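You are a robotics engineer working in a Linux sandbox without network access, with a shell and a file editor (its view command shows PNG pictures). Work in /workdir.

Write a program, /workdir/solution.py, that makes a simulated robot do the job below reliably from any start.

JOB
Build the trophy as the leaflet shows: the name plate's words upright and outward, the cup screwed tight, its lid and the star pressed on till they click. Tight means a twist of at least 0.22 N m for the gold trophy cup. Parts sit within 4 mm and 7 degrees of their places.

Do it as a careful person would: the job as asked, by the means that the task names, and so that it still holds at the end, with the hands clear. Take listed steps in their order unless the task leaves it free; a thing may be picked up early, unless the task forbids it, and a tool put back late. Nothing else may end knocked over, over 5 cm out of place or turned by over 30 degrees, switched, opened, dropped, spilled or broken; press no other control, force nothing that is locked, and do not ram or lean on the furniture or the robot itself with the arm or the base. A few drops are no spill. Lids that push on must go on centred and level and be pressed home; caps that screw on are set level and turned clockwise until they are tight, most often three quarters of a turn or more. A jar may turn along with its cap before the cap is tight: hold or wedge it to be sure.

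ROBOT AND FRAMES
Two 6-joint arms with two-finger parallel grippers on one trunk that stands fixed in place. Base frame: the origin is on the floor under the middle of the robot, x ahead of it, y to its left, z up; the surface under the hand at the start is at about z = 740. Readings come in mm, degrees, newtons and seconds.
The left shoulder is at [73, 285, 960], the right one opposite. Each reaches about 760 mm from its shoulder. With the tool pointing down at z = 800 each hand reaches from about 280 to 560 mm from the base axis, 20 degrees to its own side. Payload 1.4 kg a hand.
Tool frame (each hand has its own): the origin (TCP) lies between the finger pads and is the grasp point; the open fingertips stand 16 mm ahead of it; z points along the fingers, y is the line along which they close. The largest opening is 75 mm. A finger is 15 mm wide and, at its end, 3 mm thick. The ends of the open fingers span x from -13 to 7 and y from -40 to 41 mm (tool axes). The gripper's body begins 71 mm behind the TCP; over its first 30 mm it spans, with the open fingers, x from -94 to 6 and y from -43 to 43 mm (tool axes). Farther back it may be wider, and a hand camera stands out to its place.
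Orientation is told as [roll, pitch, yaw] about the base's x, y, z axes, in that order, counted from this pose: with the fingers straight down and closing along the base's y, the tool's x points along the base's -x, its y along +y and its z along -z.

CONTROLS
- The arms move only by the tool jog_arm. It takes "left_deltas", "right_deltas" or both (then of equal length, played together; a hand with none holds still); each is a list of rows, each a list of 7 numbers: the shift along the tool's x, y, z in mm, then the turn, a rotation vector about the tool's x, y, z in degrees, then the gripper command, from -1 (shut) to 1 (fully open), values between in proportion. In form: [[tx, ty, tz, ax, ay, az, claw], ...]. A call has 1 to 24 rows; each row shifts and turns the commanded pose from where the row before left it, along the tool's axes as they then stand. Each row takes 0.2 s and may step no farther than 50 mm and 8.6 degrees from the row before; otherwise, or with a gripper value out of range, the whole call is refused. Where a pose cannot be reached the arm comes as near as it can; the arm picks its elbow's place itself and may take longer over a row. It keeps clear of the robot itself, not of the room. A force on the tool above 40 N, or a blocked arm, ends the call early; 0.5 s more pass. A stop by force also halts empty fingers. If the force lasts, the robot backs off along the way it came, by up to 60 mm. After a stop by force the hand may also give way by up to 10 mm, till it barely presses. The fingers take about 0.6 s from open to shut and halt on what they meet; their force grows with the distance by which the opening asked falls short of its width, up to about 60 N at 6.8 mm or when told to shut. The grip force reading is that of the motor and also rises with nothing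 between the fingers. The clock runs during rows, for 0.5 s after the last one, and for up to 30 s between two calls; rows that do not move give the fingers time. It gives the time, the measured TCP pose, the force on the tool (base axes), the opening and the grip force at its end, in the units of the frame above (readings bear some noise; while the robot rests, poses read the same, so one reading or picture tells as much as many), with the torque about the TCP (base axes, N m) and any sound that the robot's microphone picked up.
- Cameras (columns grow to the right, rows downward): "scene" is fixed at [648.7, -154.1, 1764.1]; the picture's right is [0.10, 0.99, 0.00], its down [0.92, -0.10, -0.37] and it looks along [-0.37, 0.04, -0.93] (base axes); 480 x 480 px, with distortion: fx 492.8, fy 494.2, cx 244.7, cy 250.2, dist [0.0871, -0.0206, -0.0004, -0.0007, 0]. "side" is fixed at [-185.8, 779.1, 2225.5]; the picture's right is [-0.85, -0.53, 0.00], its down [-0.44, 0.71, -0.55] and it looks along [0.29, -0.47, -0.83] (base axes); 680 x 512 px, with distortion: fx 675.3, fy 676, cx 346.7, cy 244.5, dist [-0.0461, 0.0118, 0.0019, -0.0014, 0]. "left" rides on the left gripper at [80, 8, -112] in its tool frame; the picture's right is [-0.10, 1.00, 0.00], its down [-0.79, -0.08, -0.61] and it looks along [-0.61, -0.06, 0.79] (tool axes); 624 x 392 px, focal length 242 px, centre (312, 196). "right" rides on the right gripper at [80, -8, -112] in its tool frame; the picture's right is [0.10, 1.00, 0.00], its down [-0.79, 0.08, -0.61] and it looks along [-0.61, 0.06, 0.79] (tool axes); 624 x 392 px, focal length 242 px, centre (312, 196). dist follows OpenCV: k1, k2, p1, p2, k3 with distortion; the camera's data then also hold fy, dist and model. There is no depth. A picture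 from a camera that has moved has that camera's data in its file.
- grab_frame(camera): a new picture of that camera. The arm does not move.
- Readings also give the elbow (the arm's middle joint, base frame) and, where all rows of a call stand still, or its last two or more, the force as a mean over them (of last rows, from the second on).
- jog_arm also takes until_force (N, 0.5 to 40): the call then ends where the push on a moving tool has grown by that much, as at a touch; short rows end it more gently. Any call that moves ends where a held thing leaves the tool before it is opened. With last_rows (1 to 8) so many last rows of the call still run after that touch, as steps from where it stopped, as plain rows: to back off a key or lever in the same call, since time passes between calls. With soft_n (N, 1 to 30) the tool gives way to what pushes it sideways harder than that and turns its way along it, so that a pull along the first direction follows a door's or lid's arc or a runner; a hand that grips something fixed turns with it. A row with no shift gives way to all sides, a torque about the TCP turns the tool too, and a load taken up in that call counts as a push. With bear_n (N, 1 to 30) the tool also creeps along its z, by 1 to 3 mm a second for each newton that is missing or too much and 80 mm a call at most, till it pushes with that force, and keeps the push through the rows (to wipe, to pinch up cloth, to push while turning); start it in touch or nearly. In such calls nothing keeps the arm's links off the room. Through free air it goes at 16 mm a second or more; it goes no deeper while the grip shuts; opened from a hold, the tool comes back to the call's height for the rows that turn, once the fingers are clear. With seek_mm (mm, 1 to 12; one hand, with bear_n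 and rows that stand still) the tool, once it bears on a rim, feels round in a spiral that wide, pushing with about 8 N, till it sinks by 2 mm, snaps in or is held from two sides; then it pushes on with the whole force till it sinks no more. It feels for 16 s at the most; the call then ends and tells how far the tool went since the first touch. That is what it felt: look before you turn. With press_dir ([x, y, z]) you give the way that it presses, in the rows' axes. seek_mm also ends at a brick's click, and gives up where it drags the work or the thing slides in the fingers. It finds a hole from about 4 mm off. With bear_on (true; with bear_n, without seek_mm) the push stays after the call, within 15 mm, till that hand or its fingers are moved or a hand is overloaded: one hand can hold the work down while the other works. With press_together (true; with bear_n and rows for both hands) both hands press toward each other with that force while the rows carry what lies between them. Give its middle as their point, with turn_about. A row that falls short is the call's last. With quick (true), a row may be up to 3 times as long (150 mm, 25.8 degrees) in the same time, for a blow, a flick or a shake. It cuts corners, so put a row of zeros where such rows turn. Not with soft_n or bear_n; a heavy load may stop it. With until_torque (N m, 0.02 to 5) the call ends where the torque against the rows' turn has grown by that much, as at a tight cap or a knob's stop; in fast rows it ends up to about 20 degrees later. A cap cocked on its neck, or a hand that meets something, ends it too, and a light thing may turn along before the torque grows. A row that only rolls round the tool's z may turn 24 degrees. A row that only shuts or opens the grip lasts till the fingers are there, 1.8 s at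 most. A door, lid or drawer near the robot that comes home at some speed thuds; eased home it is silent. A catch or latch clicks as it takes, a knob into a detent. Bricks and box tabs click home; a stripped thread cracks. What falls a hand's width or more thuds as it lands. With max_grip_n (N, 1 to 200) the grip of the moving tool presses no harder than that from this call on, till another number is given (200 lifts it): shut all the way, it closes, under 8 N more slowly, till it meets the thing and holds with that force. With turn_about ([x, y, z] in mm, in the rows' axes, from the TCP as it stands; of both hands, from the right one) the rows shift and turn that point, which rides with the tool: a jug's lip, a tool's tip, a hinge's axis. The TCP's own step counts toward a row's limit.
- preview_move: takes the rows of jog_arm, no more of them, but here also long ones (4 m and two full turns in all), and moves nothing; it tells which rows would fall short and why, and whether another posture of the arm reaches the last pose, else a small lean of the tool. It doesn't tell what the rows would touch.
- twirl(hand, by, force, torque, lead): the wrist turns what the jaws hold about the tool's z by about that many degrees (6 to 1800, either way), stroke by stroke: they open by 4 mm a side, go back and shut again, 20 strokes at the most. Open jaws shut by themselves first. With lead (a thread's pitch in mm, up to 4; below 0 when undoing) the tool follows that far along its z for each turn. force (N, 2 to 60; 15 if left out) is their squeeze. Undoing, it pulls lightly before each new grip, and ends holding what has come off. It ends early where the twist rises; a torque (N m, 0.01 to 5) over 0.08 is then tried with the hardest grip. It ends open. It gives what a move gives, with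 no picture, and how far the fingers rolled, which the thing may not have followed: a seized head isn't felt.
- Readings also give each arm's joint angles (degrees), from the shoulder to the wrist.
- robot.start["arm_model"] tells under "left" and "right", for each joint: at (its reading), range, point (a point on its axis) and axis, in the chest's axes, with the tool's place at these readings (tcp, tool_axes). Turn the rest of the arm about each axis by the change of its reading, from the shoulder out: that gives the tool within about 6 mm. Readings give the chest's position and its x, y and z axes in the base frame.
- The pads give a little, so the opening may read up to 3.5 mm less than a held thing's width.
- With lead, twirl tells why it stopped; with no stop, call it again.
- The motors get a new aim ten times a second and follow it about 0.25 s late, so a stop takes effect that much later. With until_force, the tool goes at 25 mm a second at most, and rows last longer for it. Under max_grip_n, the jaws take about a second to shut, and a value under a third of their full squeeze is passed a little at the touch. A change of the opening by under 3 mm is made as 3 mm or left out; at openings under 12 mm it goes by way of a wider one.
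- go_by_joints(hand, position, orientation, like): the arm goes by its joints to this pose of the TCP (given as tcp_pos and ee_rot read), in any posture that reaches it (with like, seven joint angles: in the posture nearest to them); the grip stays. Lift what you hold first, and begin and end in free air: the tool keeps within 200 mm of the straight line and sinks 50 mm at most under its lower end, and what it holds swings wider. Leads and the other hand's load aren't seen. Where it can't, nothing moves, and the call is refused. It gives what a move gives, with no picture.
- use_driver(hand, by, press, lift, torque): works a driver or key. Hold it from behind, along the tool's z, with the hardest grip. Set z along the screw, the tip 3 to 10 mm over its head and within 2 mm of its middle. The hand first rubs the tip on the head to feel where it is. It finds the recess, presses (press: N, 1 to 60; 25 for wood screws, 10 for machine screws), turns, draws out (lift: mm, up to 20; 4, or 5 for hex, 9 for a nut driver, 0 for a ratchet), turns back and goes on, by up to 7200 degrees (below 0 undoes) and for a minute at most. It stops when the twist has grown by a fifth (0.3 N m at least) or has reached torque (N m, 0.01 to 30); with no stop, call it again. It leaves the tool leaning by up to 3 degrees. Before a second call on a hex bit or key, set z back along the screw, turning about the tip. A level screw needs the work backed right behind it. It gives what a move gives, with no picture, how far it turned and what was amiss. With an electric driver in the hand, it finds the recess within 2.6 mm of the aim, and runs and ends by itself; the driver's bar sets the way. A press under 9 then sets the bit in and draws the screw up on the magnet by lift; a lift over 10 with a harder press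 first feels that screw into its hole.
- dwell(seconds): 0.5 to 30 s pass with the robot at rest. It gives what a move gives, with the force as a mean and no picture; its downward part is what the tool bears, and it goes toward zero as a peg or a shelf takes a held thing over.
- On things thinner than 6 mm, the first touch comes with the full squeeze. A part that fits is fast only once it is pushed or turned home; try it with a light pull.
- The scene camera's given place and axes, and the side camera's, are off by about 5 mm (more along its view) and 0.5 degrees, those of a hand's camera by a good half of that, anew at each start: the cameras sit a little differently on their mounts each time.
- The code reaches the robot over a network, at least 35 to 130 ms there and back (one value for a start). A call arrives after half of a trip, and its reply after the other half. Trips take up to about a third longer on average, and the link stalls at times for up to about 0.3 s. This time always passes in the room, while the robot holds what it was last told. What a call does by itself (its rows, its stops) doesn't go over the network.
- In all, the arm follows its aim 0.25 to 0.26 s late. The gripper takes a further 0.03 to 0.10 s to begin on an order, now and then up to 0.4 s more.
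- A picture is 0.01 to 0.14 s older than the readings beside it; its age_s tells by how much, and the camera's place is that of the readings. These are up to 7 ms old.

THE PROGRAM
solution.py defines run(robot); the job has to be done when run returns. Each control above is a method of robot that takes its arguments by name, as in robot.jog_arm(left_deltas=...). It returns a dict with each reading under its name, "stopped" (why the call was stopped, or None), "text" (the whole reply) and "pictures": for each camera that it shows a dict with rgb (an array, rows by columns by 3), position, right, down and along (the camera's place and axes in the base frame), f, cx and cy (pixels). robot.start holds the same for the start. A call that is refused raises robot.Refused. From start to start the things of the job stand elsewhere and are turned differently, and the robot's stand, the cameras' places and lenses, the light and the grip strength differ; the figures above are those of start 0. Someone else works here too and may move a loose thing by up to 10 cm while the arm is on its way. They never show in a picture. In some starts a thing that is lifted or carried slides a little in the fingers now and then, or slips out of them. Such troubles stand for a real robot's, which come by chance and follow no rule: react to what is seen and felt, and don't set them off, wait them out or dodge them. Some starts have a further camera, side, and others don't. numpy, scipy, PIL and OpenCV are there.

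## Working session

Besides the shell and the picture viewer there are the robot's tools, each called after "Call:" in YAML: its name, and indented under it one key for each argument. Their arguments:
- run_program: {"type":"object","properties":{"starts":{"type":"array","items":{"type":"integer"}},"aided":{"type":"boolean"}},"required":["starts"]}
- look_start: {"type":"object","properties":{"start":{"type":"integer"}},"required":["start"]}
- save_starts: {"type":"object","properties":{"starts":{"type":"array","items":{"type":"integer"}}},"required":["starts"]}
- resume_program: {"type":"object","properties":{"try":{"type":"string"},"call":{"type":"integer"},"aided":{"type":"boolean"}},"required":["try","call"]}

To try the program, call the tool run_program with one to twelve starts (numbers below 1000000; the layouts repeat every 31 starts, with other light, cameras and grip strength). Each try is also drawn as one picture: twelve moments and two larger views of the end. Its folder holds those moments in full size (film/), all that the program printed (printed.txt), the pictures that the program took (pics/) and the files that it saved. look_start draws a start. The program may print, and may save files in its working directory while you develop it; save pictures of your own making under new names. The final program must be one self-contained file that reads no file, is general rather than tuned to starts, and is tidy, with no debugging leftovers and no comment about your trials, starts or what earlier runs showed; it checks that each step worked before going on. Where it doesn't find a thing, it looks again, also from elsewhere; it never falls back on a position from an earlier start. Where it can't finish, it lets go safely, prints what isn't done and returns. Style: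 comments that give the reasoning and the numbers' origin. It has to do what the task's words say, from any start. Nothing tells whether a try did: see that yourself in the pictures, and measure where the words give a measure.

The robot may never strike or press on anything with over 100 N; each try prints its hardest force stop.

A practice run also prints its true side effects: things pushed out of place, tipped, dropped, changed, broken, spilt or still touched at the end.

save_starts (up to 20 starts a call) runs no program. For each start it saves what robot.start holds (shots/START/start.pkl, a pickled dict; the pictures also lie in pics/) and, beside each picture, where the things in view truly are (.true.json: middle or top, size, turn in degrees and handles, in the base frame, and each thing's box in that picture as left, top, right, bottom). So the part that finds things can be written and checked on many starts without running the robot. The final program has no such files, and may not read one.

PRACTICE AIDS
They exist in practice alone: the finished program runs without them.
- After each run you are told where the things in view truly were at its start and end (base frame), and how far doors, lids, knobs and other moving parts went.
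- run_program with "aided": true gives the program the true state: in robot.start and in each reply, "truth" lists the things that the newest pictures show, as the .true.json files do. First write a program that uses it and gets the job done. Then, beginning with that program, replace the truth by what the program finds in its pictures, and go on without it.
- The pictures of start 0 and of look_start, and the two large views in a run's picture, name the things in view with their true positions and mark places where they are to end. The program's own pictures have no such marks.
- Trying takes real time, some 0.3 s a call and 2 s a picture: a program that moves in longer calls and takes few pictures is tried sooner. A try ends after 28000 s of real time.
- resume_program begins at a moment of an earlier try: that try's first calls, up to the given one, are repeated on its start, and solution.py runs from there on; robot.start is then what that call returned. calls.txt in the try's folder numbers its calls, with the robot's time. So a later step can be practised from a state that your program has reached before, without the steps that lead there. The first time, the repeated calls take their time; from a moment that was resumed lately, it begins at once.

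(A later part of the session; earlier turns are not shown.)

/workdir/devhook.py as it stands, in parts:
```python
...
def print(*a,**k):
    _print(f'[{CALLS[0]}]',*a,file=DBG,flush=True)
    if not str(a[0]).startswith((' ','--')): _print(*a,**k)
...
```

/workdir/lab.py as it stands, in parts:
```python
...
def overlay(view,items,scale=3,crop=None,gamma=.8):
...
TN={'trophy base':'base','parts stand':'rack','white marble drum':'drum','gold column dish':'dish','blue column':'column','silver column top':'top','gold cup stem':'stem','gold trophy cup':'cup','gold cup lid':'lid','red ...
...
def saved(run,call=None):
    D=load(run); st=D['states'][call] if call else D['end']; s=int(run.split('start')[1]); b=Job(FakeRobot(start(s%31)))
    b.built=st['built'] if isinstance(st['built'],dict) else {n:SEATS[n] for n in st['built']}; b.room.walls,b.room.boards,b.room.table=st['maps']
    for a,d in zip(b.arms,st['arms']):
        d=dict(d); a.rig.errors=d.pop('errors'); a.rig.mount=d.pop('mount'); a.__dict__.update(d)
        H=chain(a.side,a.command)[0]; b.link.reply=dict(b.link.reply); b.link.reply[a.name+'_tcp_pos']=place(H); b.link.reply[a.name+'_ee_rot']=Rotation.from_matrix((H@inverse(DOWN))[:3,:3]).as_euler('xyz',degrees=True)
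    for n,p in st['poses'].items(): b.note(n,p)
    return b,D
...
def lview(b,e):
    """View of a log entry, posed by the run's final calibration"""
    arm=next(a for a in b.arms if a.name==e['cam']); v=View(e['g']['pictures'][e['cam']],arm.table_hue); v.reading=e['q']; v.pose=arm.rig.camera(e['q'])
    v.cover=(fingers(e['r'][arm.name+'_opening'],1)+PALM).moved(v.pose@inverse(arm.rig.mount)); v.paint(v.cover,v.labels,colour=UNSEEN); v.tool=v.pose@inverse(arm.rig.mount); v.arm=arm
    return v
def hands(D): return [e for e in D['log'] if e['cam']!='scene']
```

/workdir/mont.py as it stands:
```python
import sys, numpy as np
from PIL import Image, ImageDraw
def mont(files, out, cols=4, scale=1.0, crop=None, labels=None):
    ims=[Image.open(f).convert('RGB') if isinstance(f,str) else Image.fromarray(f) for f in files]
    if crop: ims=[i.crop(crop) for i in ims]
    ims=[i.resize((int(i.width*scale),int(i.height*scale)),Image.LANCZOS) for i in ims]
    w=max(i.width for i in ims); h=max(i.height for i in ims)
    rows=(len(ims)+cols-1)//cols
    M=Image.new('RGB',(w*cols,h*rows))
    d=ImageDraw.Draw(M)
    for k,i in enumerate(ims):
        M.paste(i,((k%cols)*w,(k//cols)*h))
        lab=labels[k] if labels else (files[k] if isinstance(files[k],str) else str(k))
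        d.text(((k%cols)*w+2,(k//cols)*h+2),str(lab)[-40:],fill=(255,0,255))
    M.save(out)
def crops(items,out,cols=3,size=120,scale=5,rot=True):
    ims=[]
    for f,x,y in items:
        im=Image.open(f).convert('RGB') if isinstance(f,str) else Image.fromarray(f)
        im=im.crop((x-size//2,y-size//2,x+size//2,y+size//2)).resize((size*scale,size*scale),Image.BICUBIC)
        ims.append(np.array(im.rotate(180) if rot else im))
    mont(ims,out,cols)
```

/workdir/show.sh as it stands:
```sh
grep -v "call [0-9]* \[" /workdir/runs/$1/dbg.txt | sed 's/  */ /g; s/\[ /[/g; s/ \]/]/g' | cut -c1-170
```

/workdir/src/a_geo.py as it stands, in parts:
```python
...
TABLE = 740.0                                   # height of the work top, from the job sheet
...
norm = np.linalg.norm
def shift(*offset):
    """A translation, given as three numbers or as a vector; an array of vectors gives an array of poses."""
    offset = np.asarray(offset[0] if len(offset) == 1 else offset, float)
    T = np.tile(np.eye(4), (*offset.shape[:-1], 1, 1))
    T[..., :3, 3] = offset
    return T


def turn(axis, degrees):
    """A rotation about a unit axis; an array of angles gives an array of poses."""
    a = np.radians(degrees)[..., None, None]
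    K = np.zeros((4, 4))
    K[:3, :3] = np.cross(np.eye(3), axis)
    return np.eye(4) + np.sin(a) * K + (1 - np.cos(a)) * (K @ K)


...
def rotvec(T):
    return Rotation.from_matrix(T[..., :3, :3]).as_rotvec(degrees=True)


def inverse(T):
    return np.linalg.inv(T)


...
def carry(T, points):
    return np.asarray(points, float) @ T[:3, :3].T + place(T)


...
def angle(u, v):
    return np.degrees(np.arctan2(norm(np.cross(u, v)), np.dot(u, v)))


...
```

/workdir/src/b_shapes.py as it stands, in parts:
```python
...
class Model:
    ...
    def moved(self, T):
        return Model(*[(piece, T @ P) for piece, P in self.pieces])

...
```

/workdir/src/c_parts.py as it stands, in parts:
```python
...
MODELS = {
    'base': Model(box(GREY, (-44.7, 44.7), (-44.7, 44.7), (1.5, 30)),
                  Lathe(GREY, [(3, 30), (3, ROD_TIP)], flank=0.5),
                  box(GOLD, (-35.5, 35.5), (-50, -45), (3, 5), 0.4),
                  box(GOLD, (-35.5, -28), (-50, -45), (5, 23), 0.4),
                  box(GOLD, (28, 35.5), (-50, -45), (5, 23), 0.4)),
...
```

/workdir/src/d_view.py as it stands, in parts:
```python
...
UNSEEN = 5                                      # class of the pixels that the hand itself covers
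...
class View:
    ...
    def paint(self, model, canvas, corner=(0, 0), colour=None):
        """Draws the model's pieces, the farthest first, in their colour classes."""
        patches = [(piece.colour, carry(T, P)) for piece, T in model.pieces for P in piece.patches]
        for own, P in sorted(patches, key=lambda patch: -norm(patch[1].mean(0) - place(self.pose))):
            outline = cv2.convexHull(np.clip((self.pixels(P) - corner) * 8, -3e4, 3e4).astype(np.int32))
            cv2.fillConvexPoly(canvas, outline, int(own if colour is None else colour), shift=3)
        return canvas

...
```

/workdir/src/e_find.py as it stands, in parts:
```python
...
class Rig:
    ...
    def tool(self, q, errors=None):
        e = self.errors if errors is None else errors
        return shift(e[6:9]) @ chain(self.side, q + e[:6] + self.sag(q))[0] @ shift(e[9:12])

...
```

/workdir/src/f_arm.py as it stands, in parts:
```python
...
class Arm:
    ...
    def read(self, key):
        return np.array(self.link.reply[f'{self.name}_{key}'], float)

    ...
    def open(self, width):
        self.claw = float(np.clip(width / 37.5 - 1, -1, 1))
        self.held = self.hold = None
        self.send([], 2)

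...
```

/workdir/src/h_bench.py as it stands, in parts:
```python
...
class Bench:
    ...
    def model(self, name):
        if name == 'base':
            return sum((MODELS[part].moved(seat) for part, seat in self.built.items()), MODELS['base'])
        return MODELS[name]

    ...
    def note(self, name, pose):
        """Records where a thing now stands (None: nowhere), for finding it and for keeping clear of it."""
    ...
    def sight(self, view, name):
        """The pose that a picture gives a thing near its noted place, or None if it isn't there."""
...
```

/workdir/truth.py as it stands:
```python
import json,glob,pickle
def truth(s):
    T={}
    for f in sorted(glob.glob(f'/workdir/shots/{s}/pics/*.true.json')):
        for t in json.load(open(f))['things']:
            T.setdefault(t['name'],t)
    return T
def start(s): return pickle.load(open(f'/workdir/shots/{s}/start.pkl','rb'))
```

```bash
cd /workdir; ./show.sh 041_start2 | cut -c1-130 | awk -F'[][]' '$2>=100 && $2<=236' | grep -v "^\[1[6-9]\|^\[2[01]" | grep -v "sight [cdlst]" | head -50; python - <<'E'
exec(open('lab.py').read())
b,D=saved('041_start2')
ims=[]
for e in hands(D):
    if e['call'] in range(140,150) or 220<e['call']<230:
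        v=lview(b,e); it=[(b.model('base'),e['poses']['base'])]
        ims.append(cv2.resize(overlay(v,it,2),None,fx=.5,fy=.5,interpolation=cv2.INTER_AREA)); print(e['call'],[t['centre'] for t in e['g']['truth'] if 'base' in t['name']])
ims+= [0*ims[0]]*(6-len(ims))
cv2.imwrite('tmp/a.png',np.vstack([np.hstack(ims[:3]),np.hstack(ims[3:6])])[...,::-1])
E
```

```text
[101] hold base 0.47 0.55 [-1.97 -0.68 4.85] [0.21 -0.03 -0.17] 5.3
[104] hold base 0.46 0.55 [-0.43 0.46 2.27] [-0.02 -0.01 0.05] 5.3
[111] sight base 0.62 0.62 [-4.25 4.93 2.8] [0.04 -0.06 0.4]
[111] -- base at hand call 111 clock 224.1 cpu 54
[111] move drum left 0.2 [300. 20. 740.] -30.00000000000003 9.999999999999998
[121] shut drum 53.9 [-0.01 -0.07 -0.43] [-0.07 -0.14 -0.06]
[123] hold drum 0.78 0.88 [-0.89 -0.13 0.8] [0.01 -0.14 -0.] 53.9
[126] hold drum 0.78 0.88 [-0.28 0.01 0.41] [0.02 -0.16 -0.] 53.9
[132] bring drum right 0.1 5.0
[141] shut drum 53.9 [-0.8 1.21 -0.65] [0.32 0.21 0.1]
[143] hold drum 0.73 0.85 [0.18 0.3 0.99] [-0.03 -0.16 0.] 53.9
[146] hold drum 0.68 0.82 [-0.15 0.01 0.13] [-0.02 -0.31 0.] 53.9
[146] sight base 0.58 0.61 [-0.3 0.18 2.68] [0.05 -0.04 -0.16]
[150] hold drum 0.68 0.82 [0.04 -0.04 -0.] [-0.01 0.08 0.] 53.9
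[150] sight base 0.59 0.62 [0.31 -0.37 2.24] [0.01 -0.07 -0.3]
[150] -- over drum call 150 clock 292.0 cpu 57
[154] tap [3.53 3.68] [3.42 4.03 4.51] [4.45 3.3 -0.67] [2.2 -0.2 -1.2]
[157] tap [0. 0.] [-0.44 0.18 4.08] [1.03 -1.43 -1.37] [0.5 -0.3 5.7]
[225] hold drum 0.67 0.79 [-0.13 0.1 -1.77] [-0.06 -0.77 0.] 53.9
[225] sight base 0.0 0.0 [0. 0. 0.] [0. 0. -0.]
[225] sight base 0.0 0.0 [0. 0. 0.] [0. 0. -0.]
[227] hold drum 0.7 0.82 [-0.31 0.16 0.31] [0. -0.21 -0.] 53.9
[227] sight base 0.0 0.0 [0. 0. 0.] [0. 0. -0.]
[227] sight base 0.0 0.0 [0. 0. 0.] [0. 0. -0.]
[229] hold drum 0.61 0.75 [-0.05 -0.13 0.17] [0.03 0.08 -0.] 53.9
[229] sight base 0.0 0.0 [0. 0. 0.] [0. 0. -0.]
[229] sight base 0.0 0.0 [0. 0. 0.] [0. 0. -0.]
[229] stock ['base'] {}
[232] sight base 0.72 0.0 [2.4 -9.23 0.56] [0. 0.02 0.36]
[232] sight base 0.72 0.0 [2.4 -9.23 0.56] [0. 0.02 0.36]
[234] sight base 0.25 0.32 [2.44 -5.67 0.14] [-0. 0.01 0.32]
[234] sight base 0.25 0.32 [2.44 -5.67 0.14] [-0. 0.01 0.32]
[236] Mishap: the left arm stopped: left hand out of reach, approached as far as the arm can.
[236] recover>take_stock>tour>travel>swing>_traced>follow>send
143 [[256.0, -492.0, 824.0]]
146 [[256.0, -492.0, 824.0]]
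225 [[255.0, -492.0, 824.0]]
227 [[255.0, -492.0, 824.0]]
229 [[255.0, -492.0, 824.0]]
```

View /workdir/tmp/a.png

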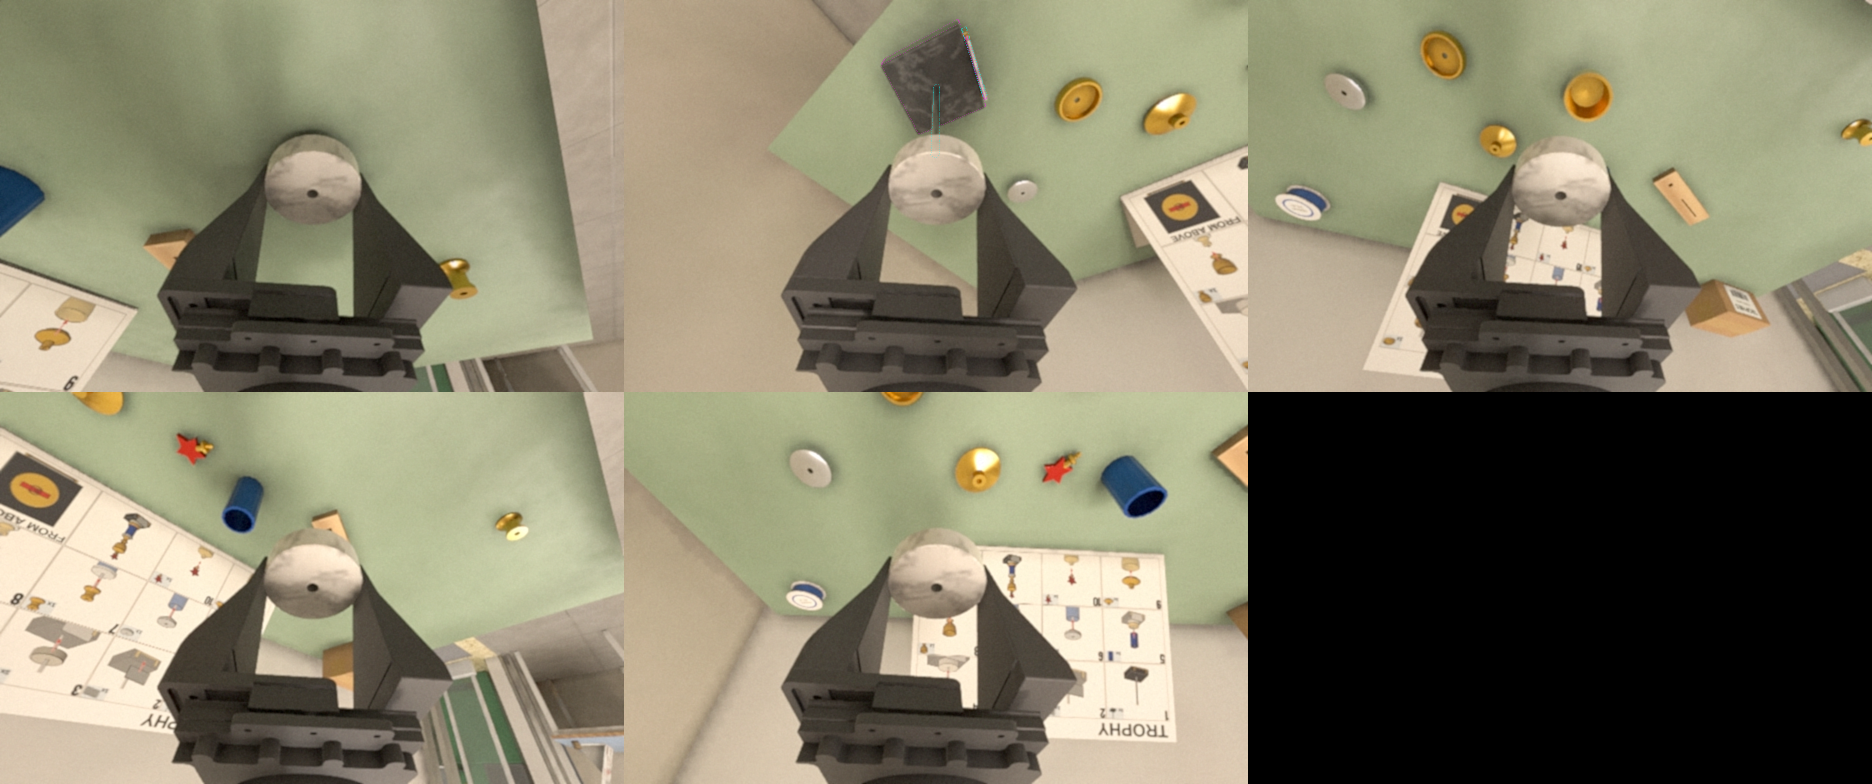

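```bash
cd /workdir; cat > tmp/rel.py <<'E'
exec(open('lab.py').read())
import builtins
_p=builtins.print
def print(*a,**k):
    if not str(a[0]).startswith('    '): _p(*a,**k)
for run in sys.argv[1:]:
    b,D=saved(run)
    for c,st in D['states'].items():
        es=[e for e in hands(D) if e['call']==c and e['held'] in ('drum','dish','column','top','stem','cup','lid','star')]
        if not es: continue
        e=es[0]; n=e['held']; v=lview(b,e); arm=v.arm; b.built=e['built']
        for k in list(b.poses): b.note(k,None)
        for k,P in e['poses'].items(): b.note(k,P)
        hold=next(a for a in st['arms'] if a['name']==arm.name)['hold']; part=v.tool@hold
        v.cover+=MODELS[n].moved(part); v.paint(MODELS[n].moved(part),v.labels,colour=UNSEEN)
        base=b.sight(v,'base'); T={TN.get(t['name']):t for t in e['g']['truth']}
        if n not in T or 'base' not in T or base is None: continue
        tb=shift(*T['base']['centre'][:2],TABLE)@turn(Z,T['base']['yaw'])@shift(0,2.65,0)
        h={'lid':218,'star':242}.get(n,169); mid=MODELS[n].middle*Z
        true=np.array(T[n]['centre'])-carry(tb,h*Z); est=carry(part,mid)-carry(base,h*Z); d=true-est
        x=v.tool[:3,0]*[1,1,0]; x/=norm(x); y=np.cross(x,Z)
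        print(run,c,n,arm.name,'err x,y,z',np.array([d@x,d@y,d[2]]).round(1),'base z',round(base[2,3]-TABLE,1),'tilt',rotvec(base@inverse(b.poses['base'])).round(2)[:2],'true tilt',T[n]['tilt'],'lean',round(angle(v.tool[:3,2],-Z)))
E
python tmp/rel.py 041_start0 041_start8 041_start2 036_start8 038_start8
```

```text
041_start0 121 drum right err x,y,z [-0.3 -0.1 -1.5] base z -0.2 tilt [0.03 0.2 ] true tilt 0 lean 5
041_start0 157 dish right err x,y,z [-0.6  0.7 -2.8] base z 1.7 tilt [0.07 0.12] true tilt 2 lean 2
041_start0 183 column right err x,y,z [-0.1  1.  -1.9] base z 0.1 tilt [-0.07  0.12] true tilt 1 lean 4
041_start0 249 top right err x,y,z [-0.3  0.8 -1.3] base z 1.2 tilt [-0.08  0.24] true tilt 1 lean 2
041_start0 279 stem right err x,y,z [ 0.2  0.3 -0.2] base z 1.3 tilt [-0.03  0.14] true tilt 1 lean 10
041_start0 310 cup right err x,y,z [-1.2  0.7 -2.3] base z 1.9 tilt [0.08 0.15] true tilt 0 lean 5
041_start0 508 lid right err x,y,z [ 0.6  0.1 -0.7] base z 1.5 tilt [0.1  0.21] true tilt 1 lean 9
041_start0 665 star left err x,y,z [-2.9  0.3 -0.7] base z 1.2 tilt [0.17 0.12] true tilt 2 lean 56
041_start8 127 drum right err x,y,z [ 0.9  0.8 -1. ] base z 2.1 tilt [-0.01  0.09] true tilt 0 lean 1
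041_start8 160 dish right err x,y,z [ 1.   1.9 -2.1] base z 2.2 tilt [0.08 0.02] true tilt 1 lean 2
041_start8 191 column left err x,y,z [ 0.4 -0.5 -2.8] base z 0.7 tilt [0.   0.16] true tilt 1 lean 26
041_start8 300 column right err x,y,z [-0.6  1.5 -2.5] base z 1.1 tilt [-0.09  0.17] true tilt 0 lean 9
041_start8 336 top right err x,y,z [-0.2  1.1 -1.6] base z 2.1 tilt [0.24 0.23] true tilt 1 lean 1
041_start8 365 stem right err x,y,z [ 0.3  0.7 -0.7] base z 2.4 tilt [0.24 0.29] true tilt 0 lean 6
041_start8 385 stem right err x,y,z [ 0.3  0.6 -0.7] base z 2.3 tilt [0.19 0.22] true tilt 1 lean 7
041_start8 413 cup right err x,y,z [-1.6  0.2 -1.4] base z 2.8 tilt [0.23 0.23] true tilt 0 lean 11
041_start8 615 lid right err x,y,z [-2.6 -0.5 -4. ] base z 0.3 tilt [-0.02 -0.02] true tilt 2 lean 18
041_start8 690 star right err x,y,z [-3.9 -1.4 -0.4] base z 0.8 tilt [0.09 0.2 ] true tilt 4 lean 51
041_start2 150 drum right err x,y,z [ 2.6 -1.4 -0. ] base z 2.2 tilt [ 0.01 -0.07] true tilt 1 lean 5Traceback (most recent call last):
  File "/workdir/tmp/rel.py", line 13, in <module>
    for k,P in e['poses'].items(): b.note(k,P)
                                   ~~~~~~^^^^^
  File "/workdir/src/h_bench.py", line 48, in note
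    stack = max([0] + [seat[2, 3] + MODELS[part].points[:, 2].max() for part, seat in self.built.items()])
                                                                                      ^^^^^^^^^^^^^^^^
AttributeError: 'list' object has no attribute 'items'
```

```bash
cd /workdir; ls; wc -l src/*.py; cat build.py; cat x7.py; cat devhook.py 2>/dev/null | head -80
```

```text
build.py
cal1.py
cal2.py
cal3.py
cal4.py
dev.py
dev2.py
devhook.py
ex1.py
ex10.py
ex11.py
ex12.py
ex13.py
ex14.py
ex15.py
ex16.py
ex2.py
ex3.py
ex4.py
ex5.py
ex6.py
ex7.py
ex8.py
ex9.py
kin.py
kin2.py
lab.py
mont.py
pics
runs
seg0.py
shots
show.sh
solution.py
src
start0
tmp
truth.py
vis0.py
x1.py
x2.py
x3.py
x4.py
x5.py
x6.py
x7.py
  143 src/a_geo.py
  161 src/b_shapes.py
   65 src/c_parts.py
  190 src/d_view.py
  216 src/e_find.py
  202 src/f_arm.py
  136 src/g_room.py
  204 src/h_bench.py
  172 src/i_hands.py
  364 src/j_job.py
 1853 total
# build.py EXPERIMENT [RUN CALL]  -> dev solution ; build.py final
import sys,glob,pickle
src=''.join(open(f).read() for f in sorted(glob.glob('/workdir/src/[a-y]_*.py')))
if sys.argv[1]=='final': src+=open('/workdir/src/z_run.py').read()
else:
    st=pickle.dumps(pickle.load(open(f'/workdir/runs/{sys.argv[2]}/log.pkl','rb'))['states'][int(sys.argv[3])]) if len(sys.argv)>2 else None
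    src+=open('/workdir/devhook.py').read()+f'RESUME={st!r}\n'+open(sys.argv[1]).read()
compile(src,'solution.py','exec'); open('/workdir/solution.py','w').write(src)
def experiment(b):
    if not RESUME: b.survey(); compare(b.poses); print('  mounts',[place(a.rig.mount) for a in b.arms]); mark('survey')
    done={'name plate put in':'plate' in b.built,'base at hand':'drum' in b.built,'cup screwed tight':'cup' in b.built and b.built['cup'][2,3]<161,'lid pressed on':'lid' in b.built}
    for what,*step in b.steps():
        if done.get(what, what.endswith(' put on') and what.split()[0] in b.built): continue
        b.attempt(*step); mark(what)
    for a in b.arms: b.park(a)
    tr(b,'base','plate','cup','lid','star'); print('ALL DONE')


import sys, pickle, time, traceback
np.set_printoptions(precision=2,suppress=True,linewidth=170)
TN={'trophy base':'base','parts stand':'stand','white marble drum':'drum','gold column dish':'dish','blue column':'column','silver column top':'top','gold cup stem':'stem','gold trophy cup':'cup','gold cup lid':'lid','red star':'star','silver name plate':'plate'}
TT={}; LOG=[]; CALLS=[0]; B=[None]
class Spy:
    def __init__(s,robot): s.robot=robot; s.start=robot.start; s.Refused=robot.Refused; s.note(robot.start)
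    def note(s,r):
        for t in r.get('truth') or []: TT[TN.get(t['name'],t['name'])]=t
    def __getattr__(s,k):
        def f(**kw):
            CALLS[0]+=1; r=getattr(s.robot,k)(**kw); s.note(r)
            if k=='grab_frame':
                b=B[0]; arm=next((a for a in b.arms if a.name==kw['camera']),None)
                LOG.append(dict(call=CALLS[0],cam=kw['camera'],g=r,r=b.link.reply,q=arm.q if arm else None,held=arm.held if arm else None,hold=arm.hold if arm else None,poses=dict(b.poses),built=dict(b.built)))
            elif k!='preview_move':
                ex=[l for l in r['text'].split('\n') if l and 'joints allow a turn' not in l and not l.startswith(('left_','right_','chest','clock','stopped: None','stops'))]
                if ex: print('   call',CALLS[0],ex)
            return r
        return f
def compare(poses):
    A=[];Bb=[];N=[]
    for k,t in TT.items():
        if k in poses:
            m=MODELS['stand' if k=='rack' else k].middle; A.append(carry(poses[k],m)[:2]); Bb.append(t['centre'][:2]); N.append((k,t))
    if len(A)<2: return
    A=np.array(A);Bb=np.array(Bb); a,b=A-A.mean(0),Bb-Bb.mean(0); th=np.degrees(np.arctan2((a[:,0]*b[:,1]-a[:,1]*b[:,0]).sum(),(a*b).sum())); e=a@turn(Z,th)[:2,:2].T-b
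    print('  frame',A.mean(0)-Bb.mean(0),round(th,2),'scale',round(100*(norm(a)/norm(b)-1),2),'missing',set(KIT)-set(poses)-{'rack'},' '.join(f"{k}:{norm(x):.1f}"+(f"/{wrap(heading(poses[k][:3,0])+th-t['yaw']):.0f}" if k in SYMMETRY else '') for (k,t),x in zip(N,e)))
def state(b):
    return dict(poses=dict(b.poses),built=dict(b.built),maps=(b.room.walls,b.room.boards,b.room.table),arms=[{k:v for k,v in a.__dict__.items() if k not in('link','rig')}|dict(errors=a.rig.errors,mount=a.rig.mount) for a in b.arms],TT=dict(TT),call=CALLS[0])
def restore(b,st):
    b.built=st['built'] if isinstance(st['built'],dict) else {n:SEATS[n] for n in st['built']}; b.room.walls,b.room.boards,b.room.table=st['maps']; TT.update(st['TT']); CALLS[0]=st['call']
    for a,d in zip(b.arms,st['arms']):
        d=dict(d); a.rig.errors=d.pop('errors'); a.rig.mount=d.pop('mount'); a.__dict__.update(d)
    for n,p in st['poses'].items(): b.note(n,p)
STATES={}
MOVES=[]
_follow=Arm.follow
def _traced(a,path,free=True,rest=1):
    q0,b0=a.q,a.bias.copy()
    try: _follow(a,path,free,rest)
    finally: MOVES.append(dict(call=CALLS[0],arm=a.name,q0=q0,path=np.array(path),free=free,bias=b0,cmd=a.command.copy(),trim=a.push.copy(),q=a.q,motors=a.motors,err=place(a.pose)-place(a.rig.tool(np.array(path[-1]))),F=a.force,held=a.held,who=traceback.extract_stack()[-2].name))
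Arm.follow=_traced
_print=print; DBG=open('dbg.txt','w')
def print(*a,**k):
    _print(f'[{CALLS[0]}]',*a,file=DBG,flush=True)
    if not str(a[0]).startswith((' ','--')): _print(*a,**k)
def mark(tag): STATES[CALLS[0]]=pickle.loads(pickle.dumps(state(B[0]))); print(f'-- {tag} call {CALLS[0]} clock {B[0].link.reply["clock"]} cpu {time.process_time():.0f}')
def run(robot):
    spy=Spy(robot); b=B[0]=(Job if 'Job' in globals() else Bench)(spy)
    try:
        if RESUME: restore(b,pickle.loads(RESUME))
        experiment(b)
    except Exception: print(' '+traceback.format_exc()); print('>'.join(f.name for f in traceback.extract_tb(sys.exc_info()[2])[1:]),repr(sys.exc_info()[1]))
    finally:
        pickle.dump(dict(log=LOG,moves=MOVES,states=STATES,end=state(b)),open('log.pkl','wb'))
def tr(b,*names):
    b.link.robot.grab_frame(camera='scene')
    print('  truth',' | '.join(f"{n} {TT[n]['centre']} y{TT[n]['yaw']:.0f} t{TT[n].get('tilt')}" for n in names if n in TT))
```

```bash
cd /workdir; cat src/a_geo.py src/c_parts.py src/f_arm.py
```

```text
import copy
import itertools
from collections import namedtuple
from functools import cached_property

import cv2
import numpy as np
from scipy.optimize import linear_sum_assignment
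from scipy.spatial.transform import Rotation

# ---------------------------------------------------------------------------------------------
# Geometry. Poses are 4 x 4 matrices; lengths are in mm, angles in degrees.
# ---------------------------------------------------------------------------------------------

TABLE = 740.0                                   # height of the work top, from the job sheet
X, Y, Z = np.eye(3)
DOWN = np.diag([-1.0, 1.0, -1.0, 1.0])          # the tool's axes at roll = pitch = yaw = 0
norm = np.linalg.norm


def shift(*offset):
    """A translation, given as three numbers or as a vector; an array of vectors gives an array of poses."""
    offset = np.asarray(offset[0] if len(offset) == 1 else offset, float)
    T = np.tile(np.eye(4), (*offset.shape[:-1], 1, 1))
    T[..., :3, 3] = offset
    return T


def turn(axis, degrees):
    """A rotation about a unit axis; an array of angles gives an array of poses."""
    a = np.radians(degrees)[..., None, None]
    K = np.zeros((4, 4))
    K[:3, :3] = np.cross(np.eye(3), axis)
    return np.eye(4) + np.sin(a) * K + (1 - np.cos(a)) * (K @ K)


def twist(vector):
    """The rotation with this rotation vector."""
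    T = np.eye(4)
    T[:3, :3] = Rotation.from_rotvec(vector, degrees=True).as_matrix()
    return T


def rotvec(T):
    return Rotation.from_matrix(T[..., :3, :3]).as_rotvec(degrees=True)


def inverse(T):
    return np.linalg.inv(T)


def place(T):
    return T[..., :3, 3]


def carry(T, points):
    return np.asarray(points, float) @ T[:3, :3].T + place(T)


def about(point, T):
    """The rotation T, made about the given point."""
    return shift(point) @ T @ shift(-np.asarray(point))


def at(point, T):
    """The orientation of T, put at the given point."""
    T = T.copy()
    T[:3, 3] = point
    return T


def between(A, B, part):
    """The pose that part of the way from A to B."""
    return at(place(A) + part * (place(B) - place(A)), twist(part * rotvec(B @ inverse(A))) @ A)


def heading(vector):
    return np.degrees(np.arctan2(vector[1], vector[0]))


def angle(u, v):
    return np.degrees(np.arctan2(norm(np.cross(u, v)), np.dot(u, v)))


def aligning(u, v):
    """The least rotation that brings direction u onto direction v."""
    axis = np.cross(u, v)
    return twist(axis / max(norm(axis), 1e-12) * angle(u, v))


def wrap(degrees, period=360):
    return (degrees + period / 2) % period - period / 2


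# ---------------------------------------------------------------------------------------------
# The arms' kinematics in closed form. Link lengths and joint ranges are those of
# robot.start["arm_model"], less its third joint, which is locked; the elbow is kept 8 degrees
# short of straight. side is 1 (left) or -1.
# ---------------------------------------------------------------------------------------------

RANGES = np.array([[-148, 173], [-88, 118], [22, 175], [-88, 88], [2, 178], [-118, 118]], float)
UPPER_ARM, FOREARM, WRIST_DROP = 264.0, np.array([245.0, 0, 60]), 74.0
WRIST_TO_TCP = np.array([-44.0, 0, -166.3])


def shoulder(side):
    return np.array([60.0, 300.0 * side, 960.0])


def chain(side, q):
    """Tool pose, joint places and joint axes for joint angles q (any leading shape)."""
    q = np.moveaxis(np.asarray(q, float), -1, 0)
    links = [(shoulder(side), -side * Z, q[0]), (20 * X, Y, q[1]), (UPPER_ARM * Z, Y, q[2] - 90),
             (FOREARM, Y, q[3] - 90), (-WRIST_DROP * Z, side * X, q[4] - 90), (0 * Z, side * Z, q[5])]
    T, places, axes = np.eye(4), [], []
    for offset, axis, degrees in links:
        T = T @ shift(offset) @ turn(axis, degrees)
        places.append(place(T))
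        axes.append(T[..., :3, :3] @ axis)
    return T @ shift(WRIST_TO_TCP) @ DOWN, np.stack(places, -2), np.stack(axes, -2)


def solve_joints(side, T):
    """Elbow-up joint angles for tool poses T (any leading shape); NaN where it is too far."""
    flange = T @ DOWN @ shift(-WRIST_TO_TCP)
    x, y, z = np.moveaxis(place(flange) - shoulder(side), -1, 0)
    azimuth = np.degrees(np.arctan2(y, x))
    M = turn(Z, -azimuth) @ flange
    pitch = np.arctan2(M[..., 0, 2], M[..., 2, 2])
    swing = np.degrees(np.arcsin(np.clip(-M[..., 1, 2], -1, 1)))
    roll = np.degrees(np.arctan2(M[..., 1, 0], M[..., 1, 1]))
    out, up = np.hypot(x, y) - 20 + WRIST_DROP * np.sin(pitch), z + WRIST_DROP * np.cos(pitch)
    span, a, b = np.hypot(out, up), UPPER_ARM, norm(FOREARM)
    with np.errstate(invalid='ignore'):
        lean = np.degrees(np.arctan2(out, up) - np.arccos((a * a + span ** 2 - b * b) / (2 * a * span)))
        bend = np.degrees(np.arccos((span ** 2 - a * a - b * b) / (2 * a * b))) + heading(FOREARM[::2])
    return np.stack([-side * azimuth, lean, bend, np.degrees(pitch) - lean - bend + 180,
                     90 + side * swing, side * roll], -1)


def leeway(q):
    """Degrees left to the nearest joint limit; very negative where there is no solution."""
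    return np.nan_to_num(np.minimum(q - RANGES[:, 0], RANGES[:, 1] - q).min(-1), nan=-999)


# ---------------------------------------------------------------------------------------------
# The kit and the gripper, as measured in close-up pictures. A part's origin is the middle of
# its underside, with z up as it stands in the finished trophy.
# ---------------------------------------------------------------------------------------------

BORE = 3.15                                     # radius of the holes that go over the 6 mm rod
ROD_TIP = 169.0                                 # above the table
THREAD = 4.5                                    # the cup's way down its thread: turns, and mm
PLATE_IN_STAND = shift(-25, 0, 4)
STAR_MIDDLE = 30.0                              # above the peg's end


def through(height):
    return [(BORE, 0), (BORE, height)]


def star_outline(tip, notch):
    return [carry(turn(Z, 36 * k), [0, notch if k % 2 else tip, 0])[:2] for k in range(10)]


MODELS = {
    'base': Model(box(GREY, (-44.7, 44.7), (-44.7, 44.7), (1.5, 30)),
                  Lathe(GREY, [(3, 30), (3, ROD_TIP)], flank=0.5),
                  box(GOLD, (-35.5, 35.5), (-50, -45), (3, 5), 0.4),
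                  box(GOLD, (-35.5, -28), (-50, -45), (5, 23), 0.4),
                  box(GOLD, (28, 35.5), (-50, -45), (5, 23), 0.4)),
    'plate': Model(box(GREY, (-31, 31), (-1, 1), (0, 38))),
    'stand': Model(box(GOLD, (-75, 75), (-20, 20), (0, 14)), box(GREY, (49, 55), (-3, 3), (14, 14.2))),
    'drum': Model(Lathe(GREY, [(27.85, 0), (27.85, 18)], through(18), [(27.85, 18), (BORE, 18)])),
    'dish': Model(Lathe(GOLD, [(26, 0), (26.8, 2), (26.8, 6), (24.6, 12)], through(2.3) + [(21.8, 2.31), (21.8, 12)],
                        [(24.6, 12), (21.8, 12), (21.8, 2.31), (BORE, 2.3)], 0.3)),
    'column': Model(Lathe(BLUE, [(19.55, 0), (19.55, 70)], [(16.8, 0), (16.8, 70)], [(19.55, 70), (16.8, 70)])),
    'top': Model(Lathe(GREY, [(16.5, 0), (16.5, 6), (23.85, 6.01), (23.85, 13.5), (18, 16)], through(16),
                       [(23.85, 13.5), (BORE, 16)], 0.5)),
    'stem': Model(Lathe(GOLD, [(16, 0), (16, 3.7), (9, 9), (9, 24), (12, 28)], through(28),
                        [(16, 3.7), (12, 28), (BORE, 28)], 0.5)),
    'cup': Model(Lathe(GOLD, [(14.2, 0), (14.2, 2.5), (7, 8), (7, 14), (19.7, 22), (24, 30), (26.5, 42), (27.6, 58)],
                       [(19.5, 32.5), (24.1, 58)], [(14.2, 2.5), (27.6, 58), (24.1, 58), (19.5, 32.5)], 0.3)),
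    'lid': Model(Lathe(GOLD, [(23, 0), (23, 6), (28, 6.01), (28, 8.8), (7.9, 18.5), (7.9, 30)], [(3.2, 20), (3.2, 30)],
                       [(28, 8.8), (7.9, 18.5), (7.9, 30), (3.2, 30)], 0.5)),
    'star': Model((Prism(RED, star_outline(19, 9.3), -3, 3), shift(0, 0, STAR_MIDDLE) @ turn(X, 90)),
                  Lathe(GOLD, [(2.5, 0), (2.5, 8), (7, 8.01), (7, 11), (3.4, 11.01), (3.4, 21)], (),
                        [(7, 8.01), (7, 11)], 0.7)),
}
MODELS['rack'] = MODELS['stand'] + MODELS['plate'].moved(PLATE_IN_STAND)
# Lying down, the star rests on its collar and its top point, which tips it by 5.5 degrees.
STAR_LYING = shift(0, STAR_MIDDLE, 7.9) @ turn(X, 95.5)


def resting(name):
    """A part's pose as it is laid out on the table."""
    return STAR_LYING if name == 'star' else np.eye(4)


FINGER = [(-55.7, -51.9, 10.6, 21.4), (-13.6, -25.9, 8.4, 6.5), (3.9, -14.5, 7.8, 3.9), (15.6, -3.4, 7.7, 1.6)]
PALM = Model(box(GREY, (-94, 13), (-62, 62), (-100, -55), 0))
MOUNTS = {1: shift(80, 7.85, -111.1) @ twist([-28.43, -31.37, 91.75]),      # hand cameras in the tool frame
          -1: shift(80, -7.85, -112.2) @ twist([-30.56, -27.71, 81.08])}


def fingers(opening, grown=0.0):
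    finger, pad = Finger(FINGER, grown), shift(0, opening / 2 - grown / 2, 0)
    return Model((finger, pad), (finger, np.diag([1.0, -1, 1, 1]) @ pad))


# ---------------------------------------------------------------------------------------------
# Moving one arm. Its joints are soft and stick, so moves are worked out joint by joint.
# ---------------------------------------------------------------------------------------------

class Trouble(Exception):
    """A step did not go as it should."""


class Link:
    """The robot and its newest readings."""

    def __init__(self, robot):
        self.robot, self.reply = robot, robot.start

    def call(self, control, **arguments):
        self.reply = getattr(self.robot, control)(**arguments)
        return self.reply


class Arm:
    # Measured per joint: the angle by which it stops short of its aim, the play of its gear
    # to either side, and its stiffness in N m per degree.
    DRAG = np.array([0.24, 0.4, 0.48, 0.5, 0.46, 0.39])
    DRAG_PER_MM = np.array([0, 0.001, 0, 0, 0, 0])      # the shoulder's grows with the reach
    PLAY = np.array([0.13, 0.02, 0, 0, 0.09, 0.05])
    STIFFNESS = np.array([1.4, 1.4, 1.4, 0.175, 0.175, 0.175])
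    SCATTER = np.array([0.12, 0.2, 0.2, 0.17, 0.14, 0.14])     # degrees by which its stop varies

    def __init__(self, link, name):
        self.link, self.name, self.side = link, name, 1 if name == 'left' else -1
        self.rig, self.table_hue = Rig(self.side), None
        self.held, self.hold = None, None       # the thing in the fingers and its pose in the tool frame
        self.claw, self.heard = 1.0, ''
        self.push = np.zeros(3)                 # force that the tool is to exert, in N
        self.bias, self.play = np.array([0, 0, 1.0, 0, 0, 0]), np.zeros(6)
        self.command = self.motors

    def read(self, key):
        return np.array(self.link.reply[f'{self.name}_{key}'], float)

    @property
    def motors(self):
        rotation = Rotation.from_euler('xyz', self.read('ee_rot'), degrees=True).as_rotvec(degrees=True)
        return solve_joints(self.side, shift(self.read('tcp_pos')) @ twist(rotation) @ DOWN)

    @property
    def q(self):
        return self.motors + self.play

    @property
    def pose(self):
        return self.rig.tool(self.q)

    @property
    def opening(self):
        return float(self.read('opening'))

    @property
    def force(self):
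        return np.array(self.link.reply.get(f'{self.name}_mean force', self.read('contact_force')), float)

    def resync(self):
        """Rows count from the commanded pose, which can't be read: this sets it to the present one."""
        self.command, self.push = self.motors, np.zeros(3)
        try:
            self.link.call('go_by_joints', hand=self.name, position=self.read('tcp_pos').tolist(),
                           orientation=self.read('ee_rot').tolist(), like=self.read('joint angles').tolist())
        except self.link.robot.Refused:
            pass

    def rows(self, commands):
        """The jog rows that lead through these joint commands, within a row's 50 mm and 8.6 degrees."""
        rows = []
        for a, b in zip([self.command, *commands], commands):
            step = inverse(chain(self.side, a)[0]) @ chain(self.side, b)[0]
            poses = chain(self.side, np.linspace(a, b, int(max(norm(place(step)) / 42, norm(rotvec(step)) / 7.5)) + 2))[0]
            steps = inverse(poses[:-1]) @ poses[1:]
            rows += np.c_[place(steps), rotvec(steps), np.full(len(steps), self.claw)].tolist()
        return rows

    def send(self, commands, rest=1, **options):
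        rows = self.rows(commands) + [[0, 0, 0, 0, 0, 0, self.claw]] * rest
        self.command = commands[-1] if len(commands) else self.command
        for first in range(0, len(rows), 24):
            before = self.motors
            reply = self.link.call('jog_arm', **{f'{self.name}_deltas': rows[first:first + 24]}, **options)
            self.play = np.clip(self.play - (self.motors - before), -self.PLAY, self.PLAY)
            self.heard += str(reply.get('heard') or '')
            short = [key for key in reply if key.startswith(self.name) and 'out of reach' in key]
            if reply['stopped'] or short:
                self.resync()
                raise Trouble(f'the {self.name} arm stopped: {reply["stopped"] or short[0]}')

    def jacobian(self, q, point=(0, 0, 0)):
        """Shift of a point of the tool frame (mm) and turn of the tool (degrees) for a degree of each joint."""
        tool, places, axes = chain(self.side, q + self.rig.errors[:6])
        return np.c_[np.radians(np.cross(axes, carry(tool, point) - places)), axes].T

    def follow(self, path, free=True, rest=1):
        """Leads the joints through these angles, each aimed past its goal by its drag.

        In free air, part of what is left of the error goes into the tool's bias for the next moves.
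        """
        start, last, motors = self.q, self.q, self.motors
        way, commands = np.zeros(6), []
        for q in path:
            moves = abs(q - last) > 0.1
            way, last = np.where(moves, np.sign(q - last), way), np.where(moves, q, last)
            J = self.jacobian(q)
            aim = last + (self.DRAG + self.DRAG_PER_MM * np.degrees(norm(J[:2, 0])) + self.PLAY) * way
            # A force is made by aiming each joint off by its share of the torque, so the tool stays put.
            trim = np.degrees(J[:3].T) / 1000 @ self.push / self.STIFFNESS
            trim += np.linalg.solve(J.T @ J + 0.1 * np.eye(6), J.T @ self.bias)
            commands.append(np.where(way, aim, motors) + trim)
        self.send(commands, rest)
        if free:
            self.bias += 0.25 * J @ (np.clip(last - self.q, -0.8, 0.8) * (abs(self.q - start) > 0.2))

    def swing(self, corners, pace):
        """Goes through the joint angles in corners, starting and ending gently; pace in mm a row."""
        corners = np.vstack([self.q, corners])
        tools = chain(self.side, corners)[0]
        lengths = np.maximum(norm(np.diff(place(tools), axis=0), axis=1), 5 * abs(np.diff(corners, axis=0)).max(1))
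        along = np.r_[0, np.cumsum(lengths + 1e-3)]
        stations = along[-1] * (1 - np.cos(np.linspace(0, np.pi, int(1.5 * along[-1] / pace) + 3)[1:])) / 2
        self.follow(np.array([np.interp(stations, along, column) for column in corners.T]).T)

    def line(self, *goals, pace=15, free=True):
        """Moves the tool straight to a goal pose; of several, at once to the first and then on through the rest."""
        corners, poses = goals if len(goals) > 1 else [self.pose, *goals], []
        for a, b in zip(corners, corners[1:]):
            count = int(max(norm(place(b) - place(a)), 2 * norm(rotvec(b @ inverse(a)))) / pace) + 1
            poses += [between(a, b, k / count) for k in range(1, count + 1)]
        path = self.rig.joints(np.array([*goals[:-1][:1], *poses]))
        if leeway(path).min() < -1:
            raise Trouble(f'the {self.name} arm cannot reach that far')
        self.follow(path, free)

    def toward(self, goal):
        """Moves the tool straight toward a pose, as far as the arm reaches."""
        poses = np.array([between(self.pose, goal, part) for part in np.linspace(0.1, 1, 10)])
        reached = np.cumprod(leeway(self.rig.joints(poses)) > min(leeway(self.q) - 0.5, 1)).sum()
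        if reached:
            self.line(poses[reached - 1])

    def nudge(self, goal, point=None, pace=3, free=True, weights=(1, 1, 1, 0.6, 0.6, 0.3)):
        """A small move that brings a point of the tool frame where the goal pose puts it.

        Each joint that moves adds its scatter, so the set of joints is taken that promises the
        least error; weights count it in mm and degrees. Tells whether any move was worth making.
        """
        pose, point = self.pose, np.zeros(3) if point is None else point
        wanted = np.r_[carry(goal, point) - carry(pose, point), rotvec(goal @ inverse(pose))] * weights
        J = self.jacobian(self.q, point) * np.array(weights)[:, None]
        # Elbow and wrist stop less surely as the arm straightens.
        scatter = self.SCATTER * (1 + np.array([0, 0, 1, 1, 0, 0]) * (max(80 - self.q[2], 0) / 30) ** 2)
        options = []
        for used in itertools.product((0, 1), repeat=6):
            step = np.linalg.lstsq(J * used, wanted, rcond=None)[0]
            if (abs(step) > 0.11).sum() == sum(used) and leeway(self.q + step) > min(0, leeway(self.q)) - 0.5:
                options.append((norm(J @ step - wanted) ** 2 + norm(J * used * scatter) ** 2, step))
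        step = min(options, key=lambda option: option[0])[1]
        if abs(step).max() < 0.1:
            return False
        self.follow(np.linspace(self.q, self.q + step, int(norm(wanted[:3]) / pace) + 2)[1:], free)
        return True

    def settle(self, goal, point=None, tries=3, **options):
        """Gets as near to the goal pose as the joints' friction allows."""
        if norm(place(goal) - place(self.pose)) > 12 or norm(rotvec(goal @ inverse(self.pose))) > 4:
            self.line(goal)
        for _ in range(tries):
            if not self.nudge(goal, point, **options):
                break

    def press(self, newtons):
        """Bears down with that force, where the tool is."""
        self.push = -newtons * Z
        self.follow([self.q], free=False, rest=3)

    def open(self, width):
        self.claw = float(np.clip(width / 37.5 - 1, -1, 1))
        self.held = self.hold = None
        self.send([], 2)

    def shut(self, newtons):
        self.claw = -1.0
        self.send([], 3, max_grip_n=newtons)
        return self.opening

    def look(self):
        """A picture from the hand's camera, posed in the base frame, with the hand's own cover marked."""
        view = View(self.link.robot.grab_frame(camera=self.name)['pictures'][self.name], self.table_hue)
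        view.reading, view.pose = self.q, self.rig.camera(self.q)
        return self.covered(view)

    def covered(self, view):
        view.cover = (fingers(self.opening, 1) + PALM).moved(view.pose @ inverse(self.rig.mount))
        view.paint(view.cover, view.labels, colour=UNSEEN)
        return view
```

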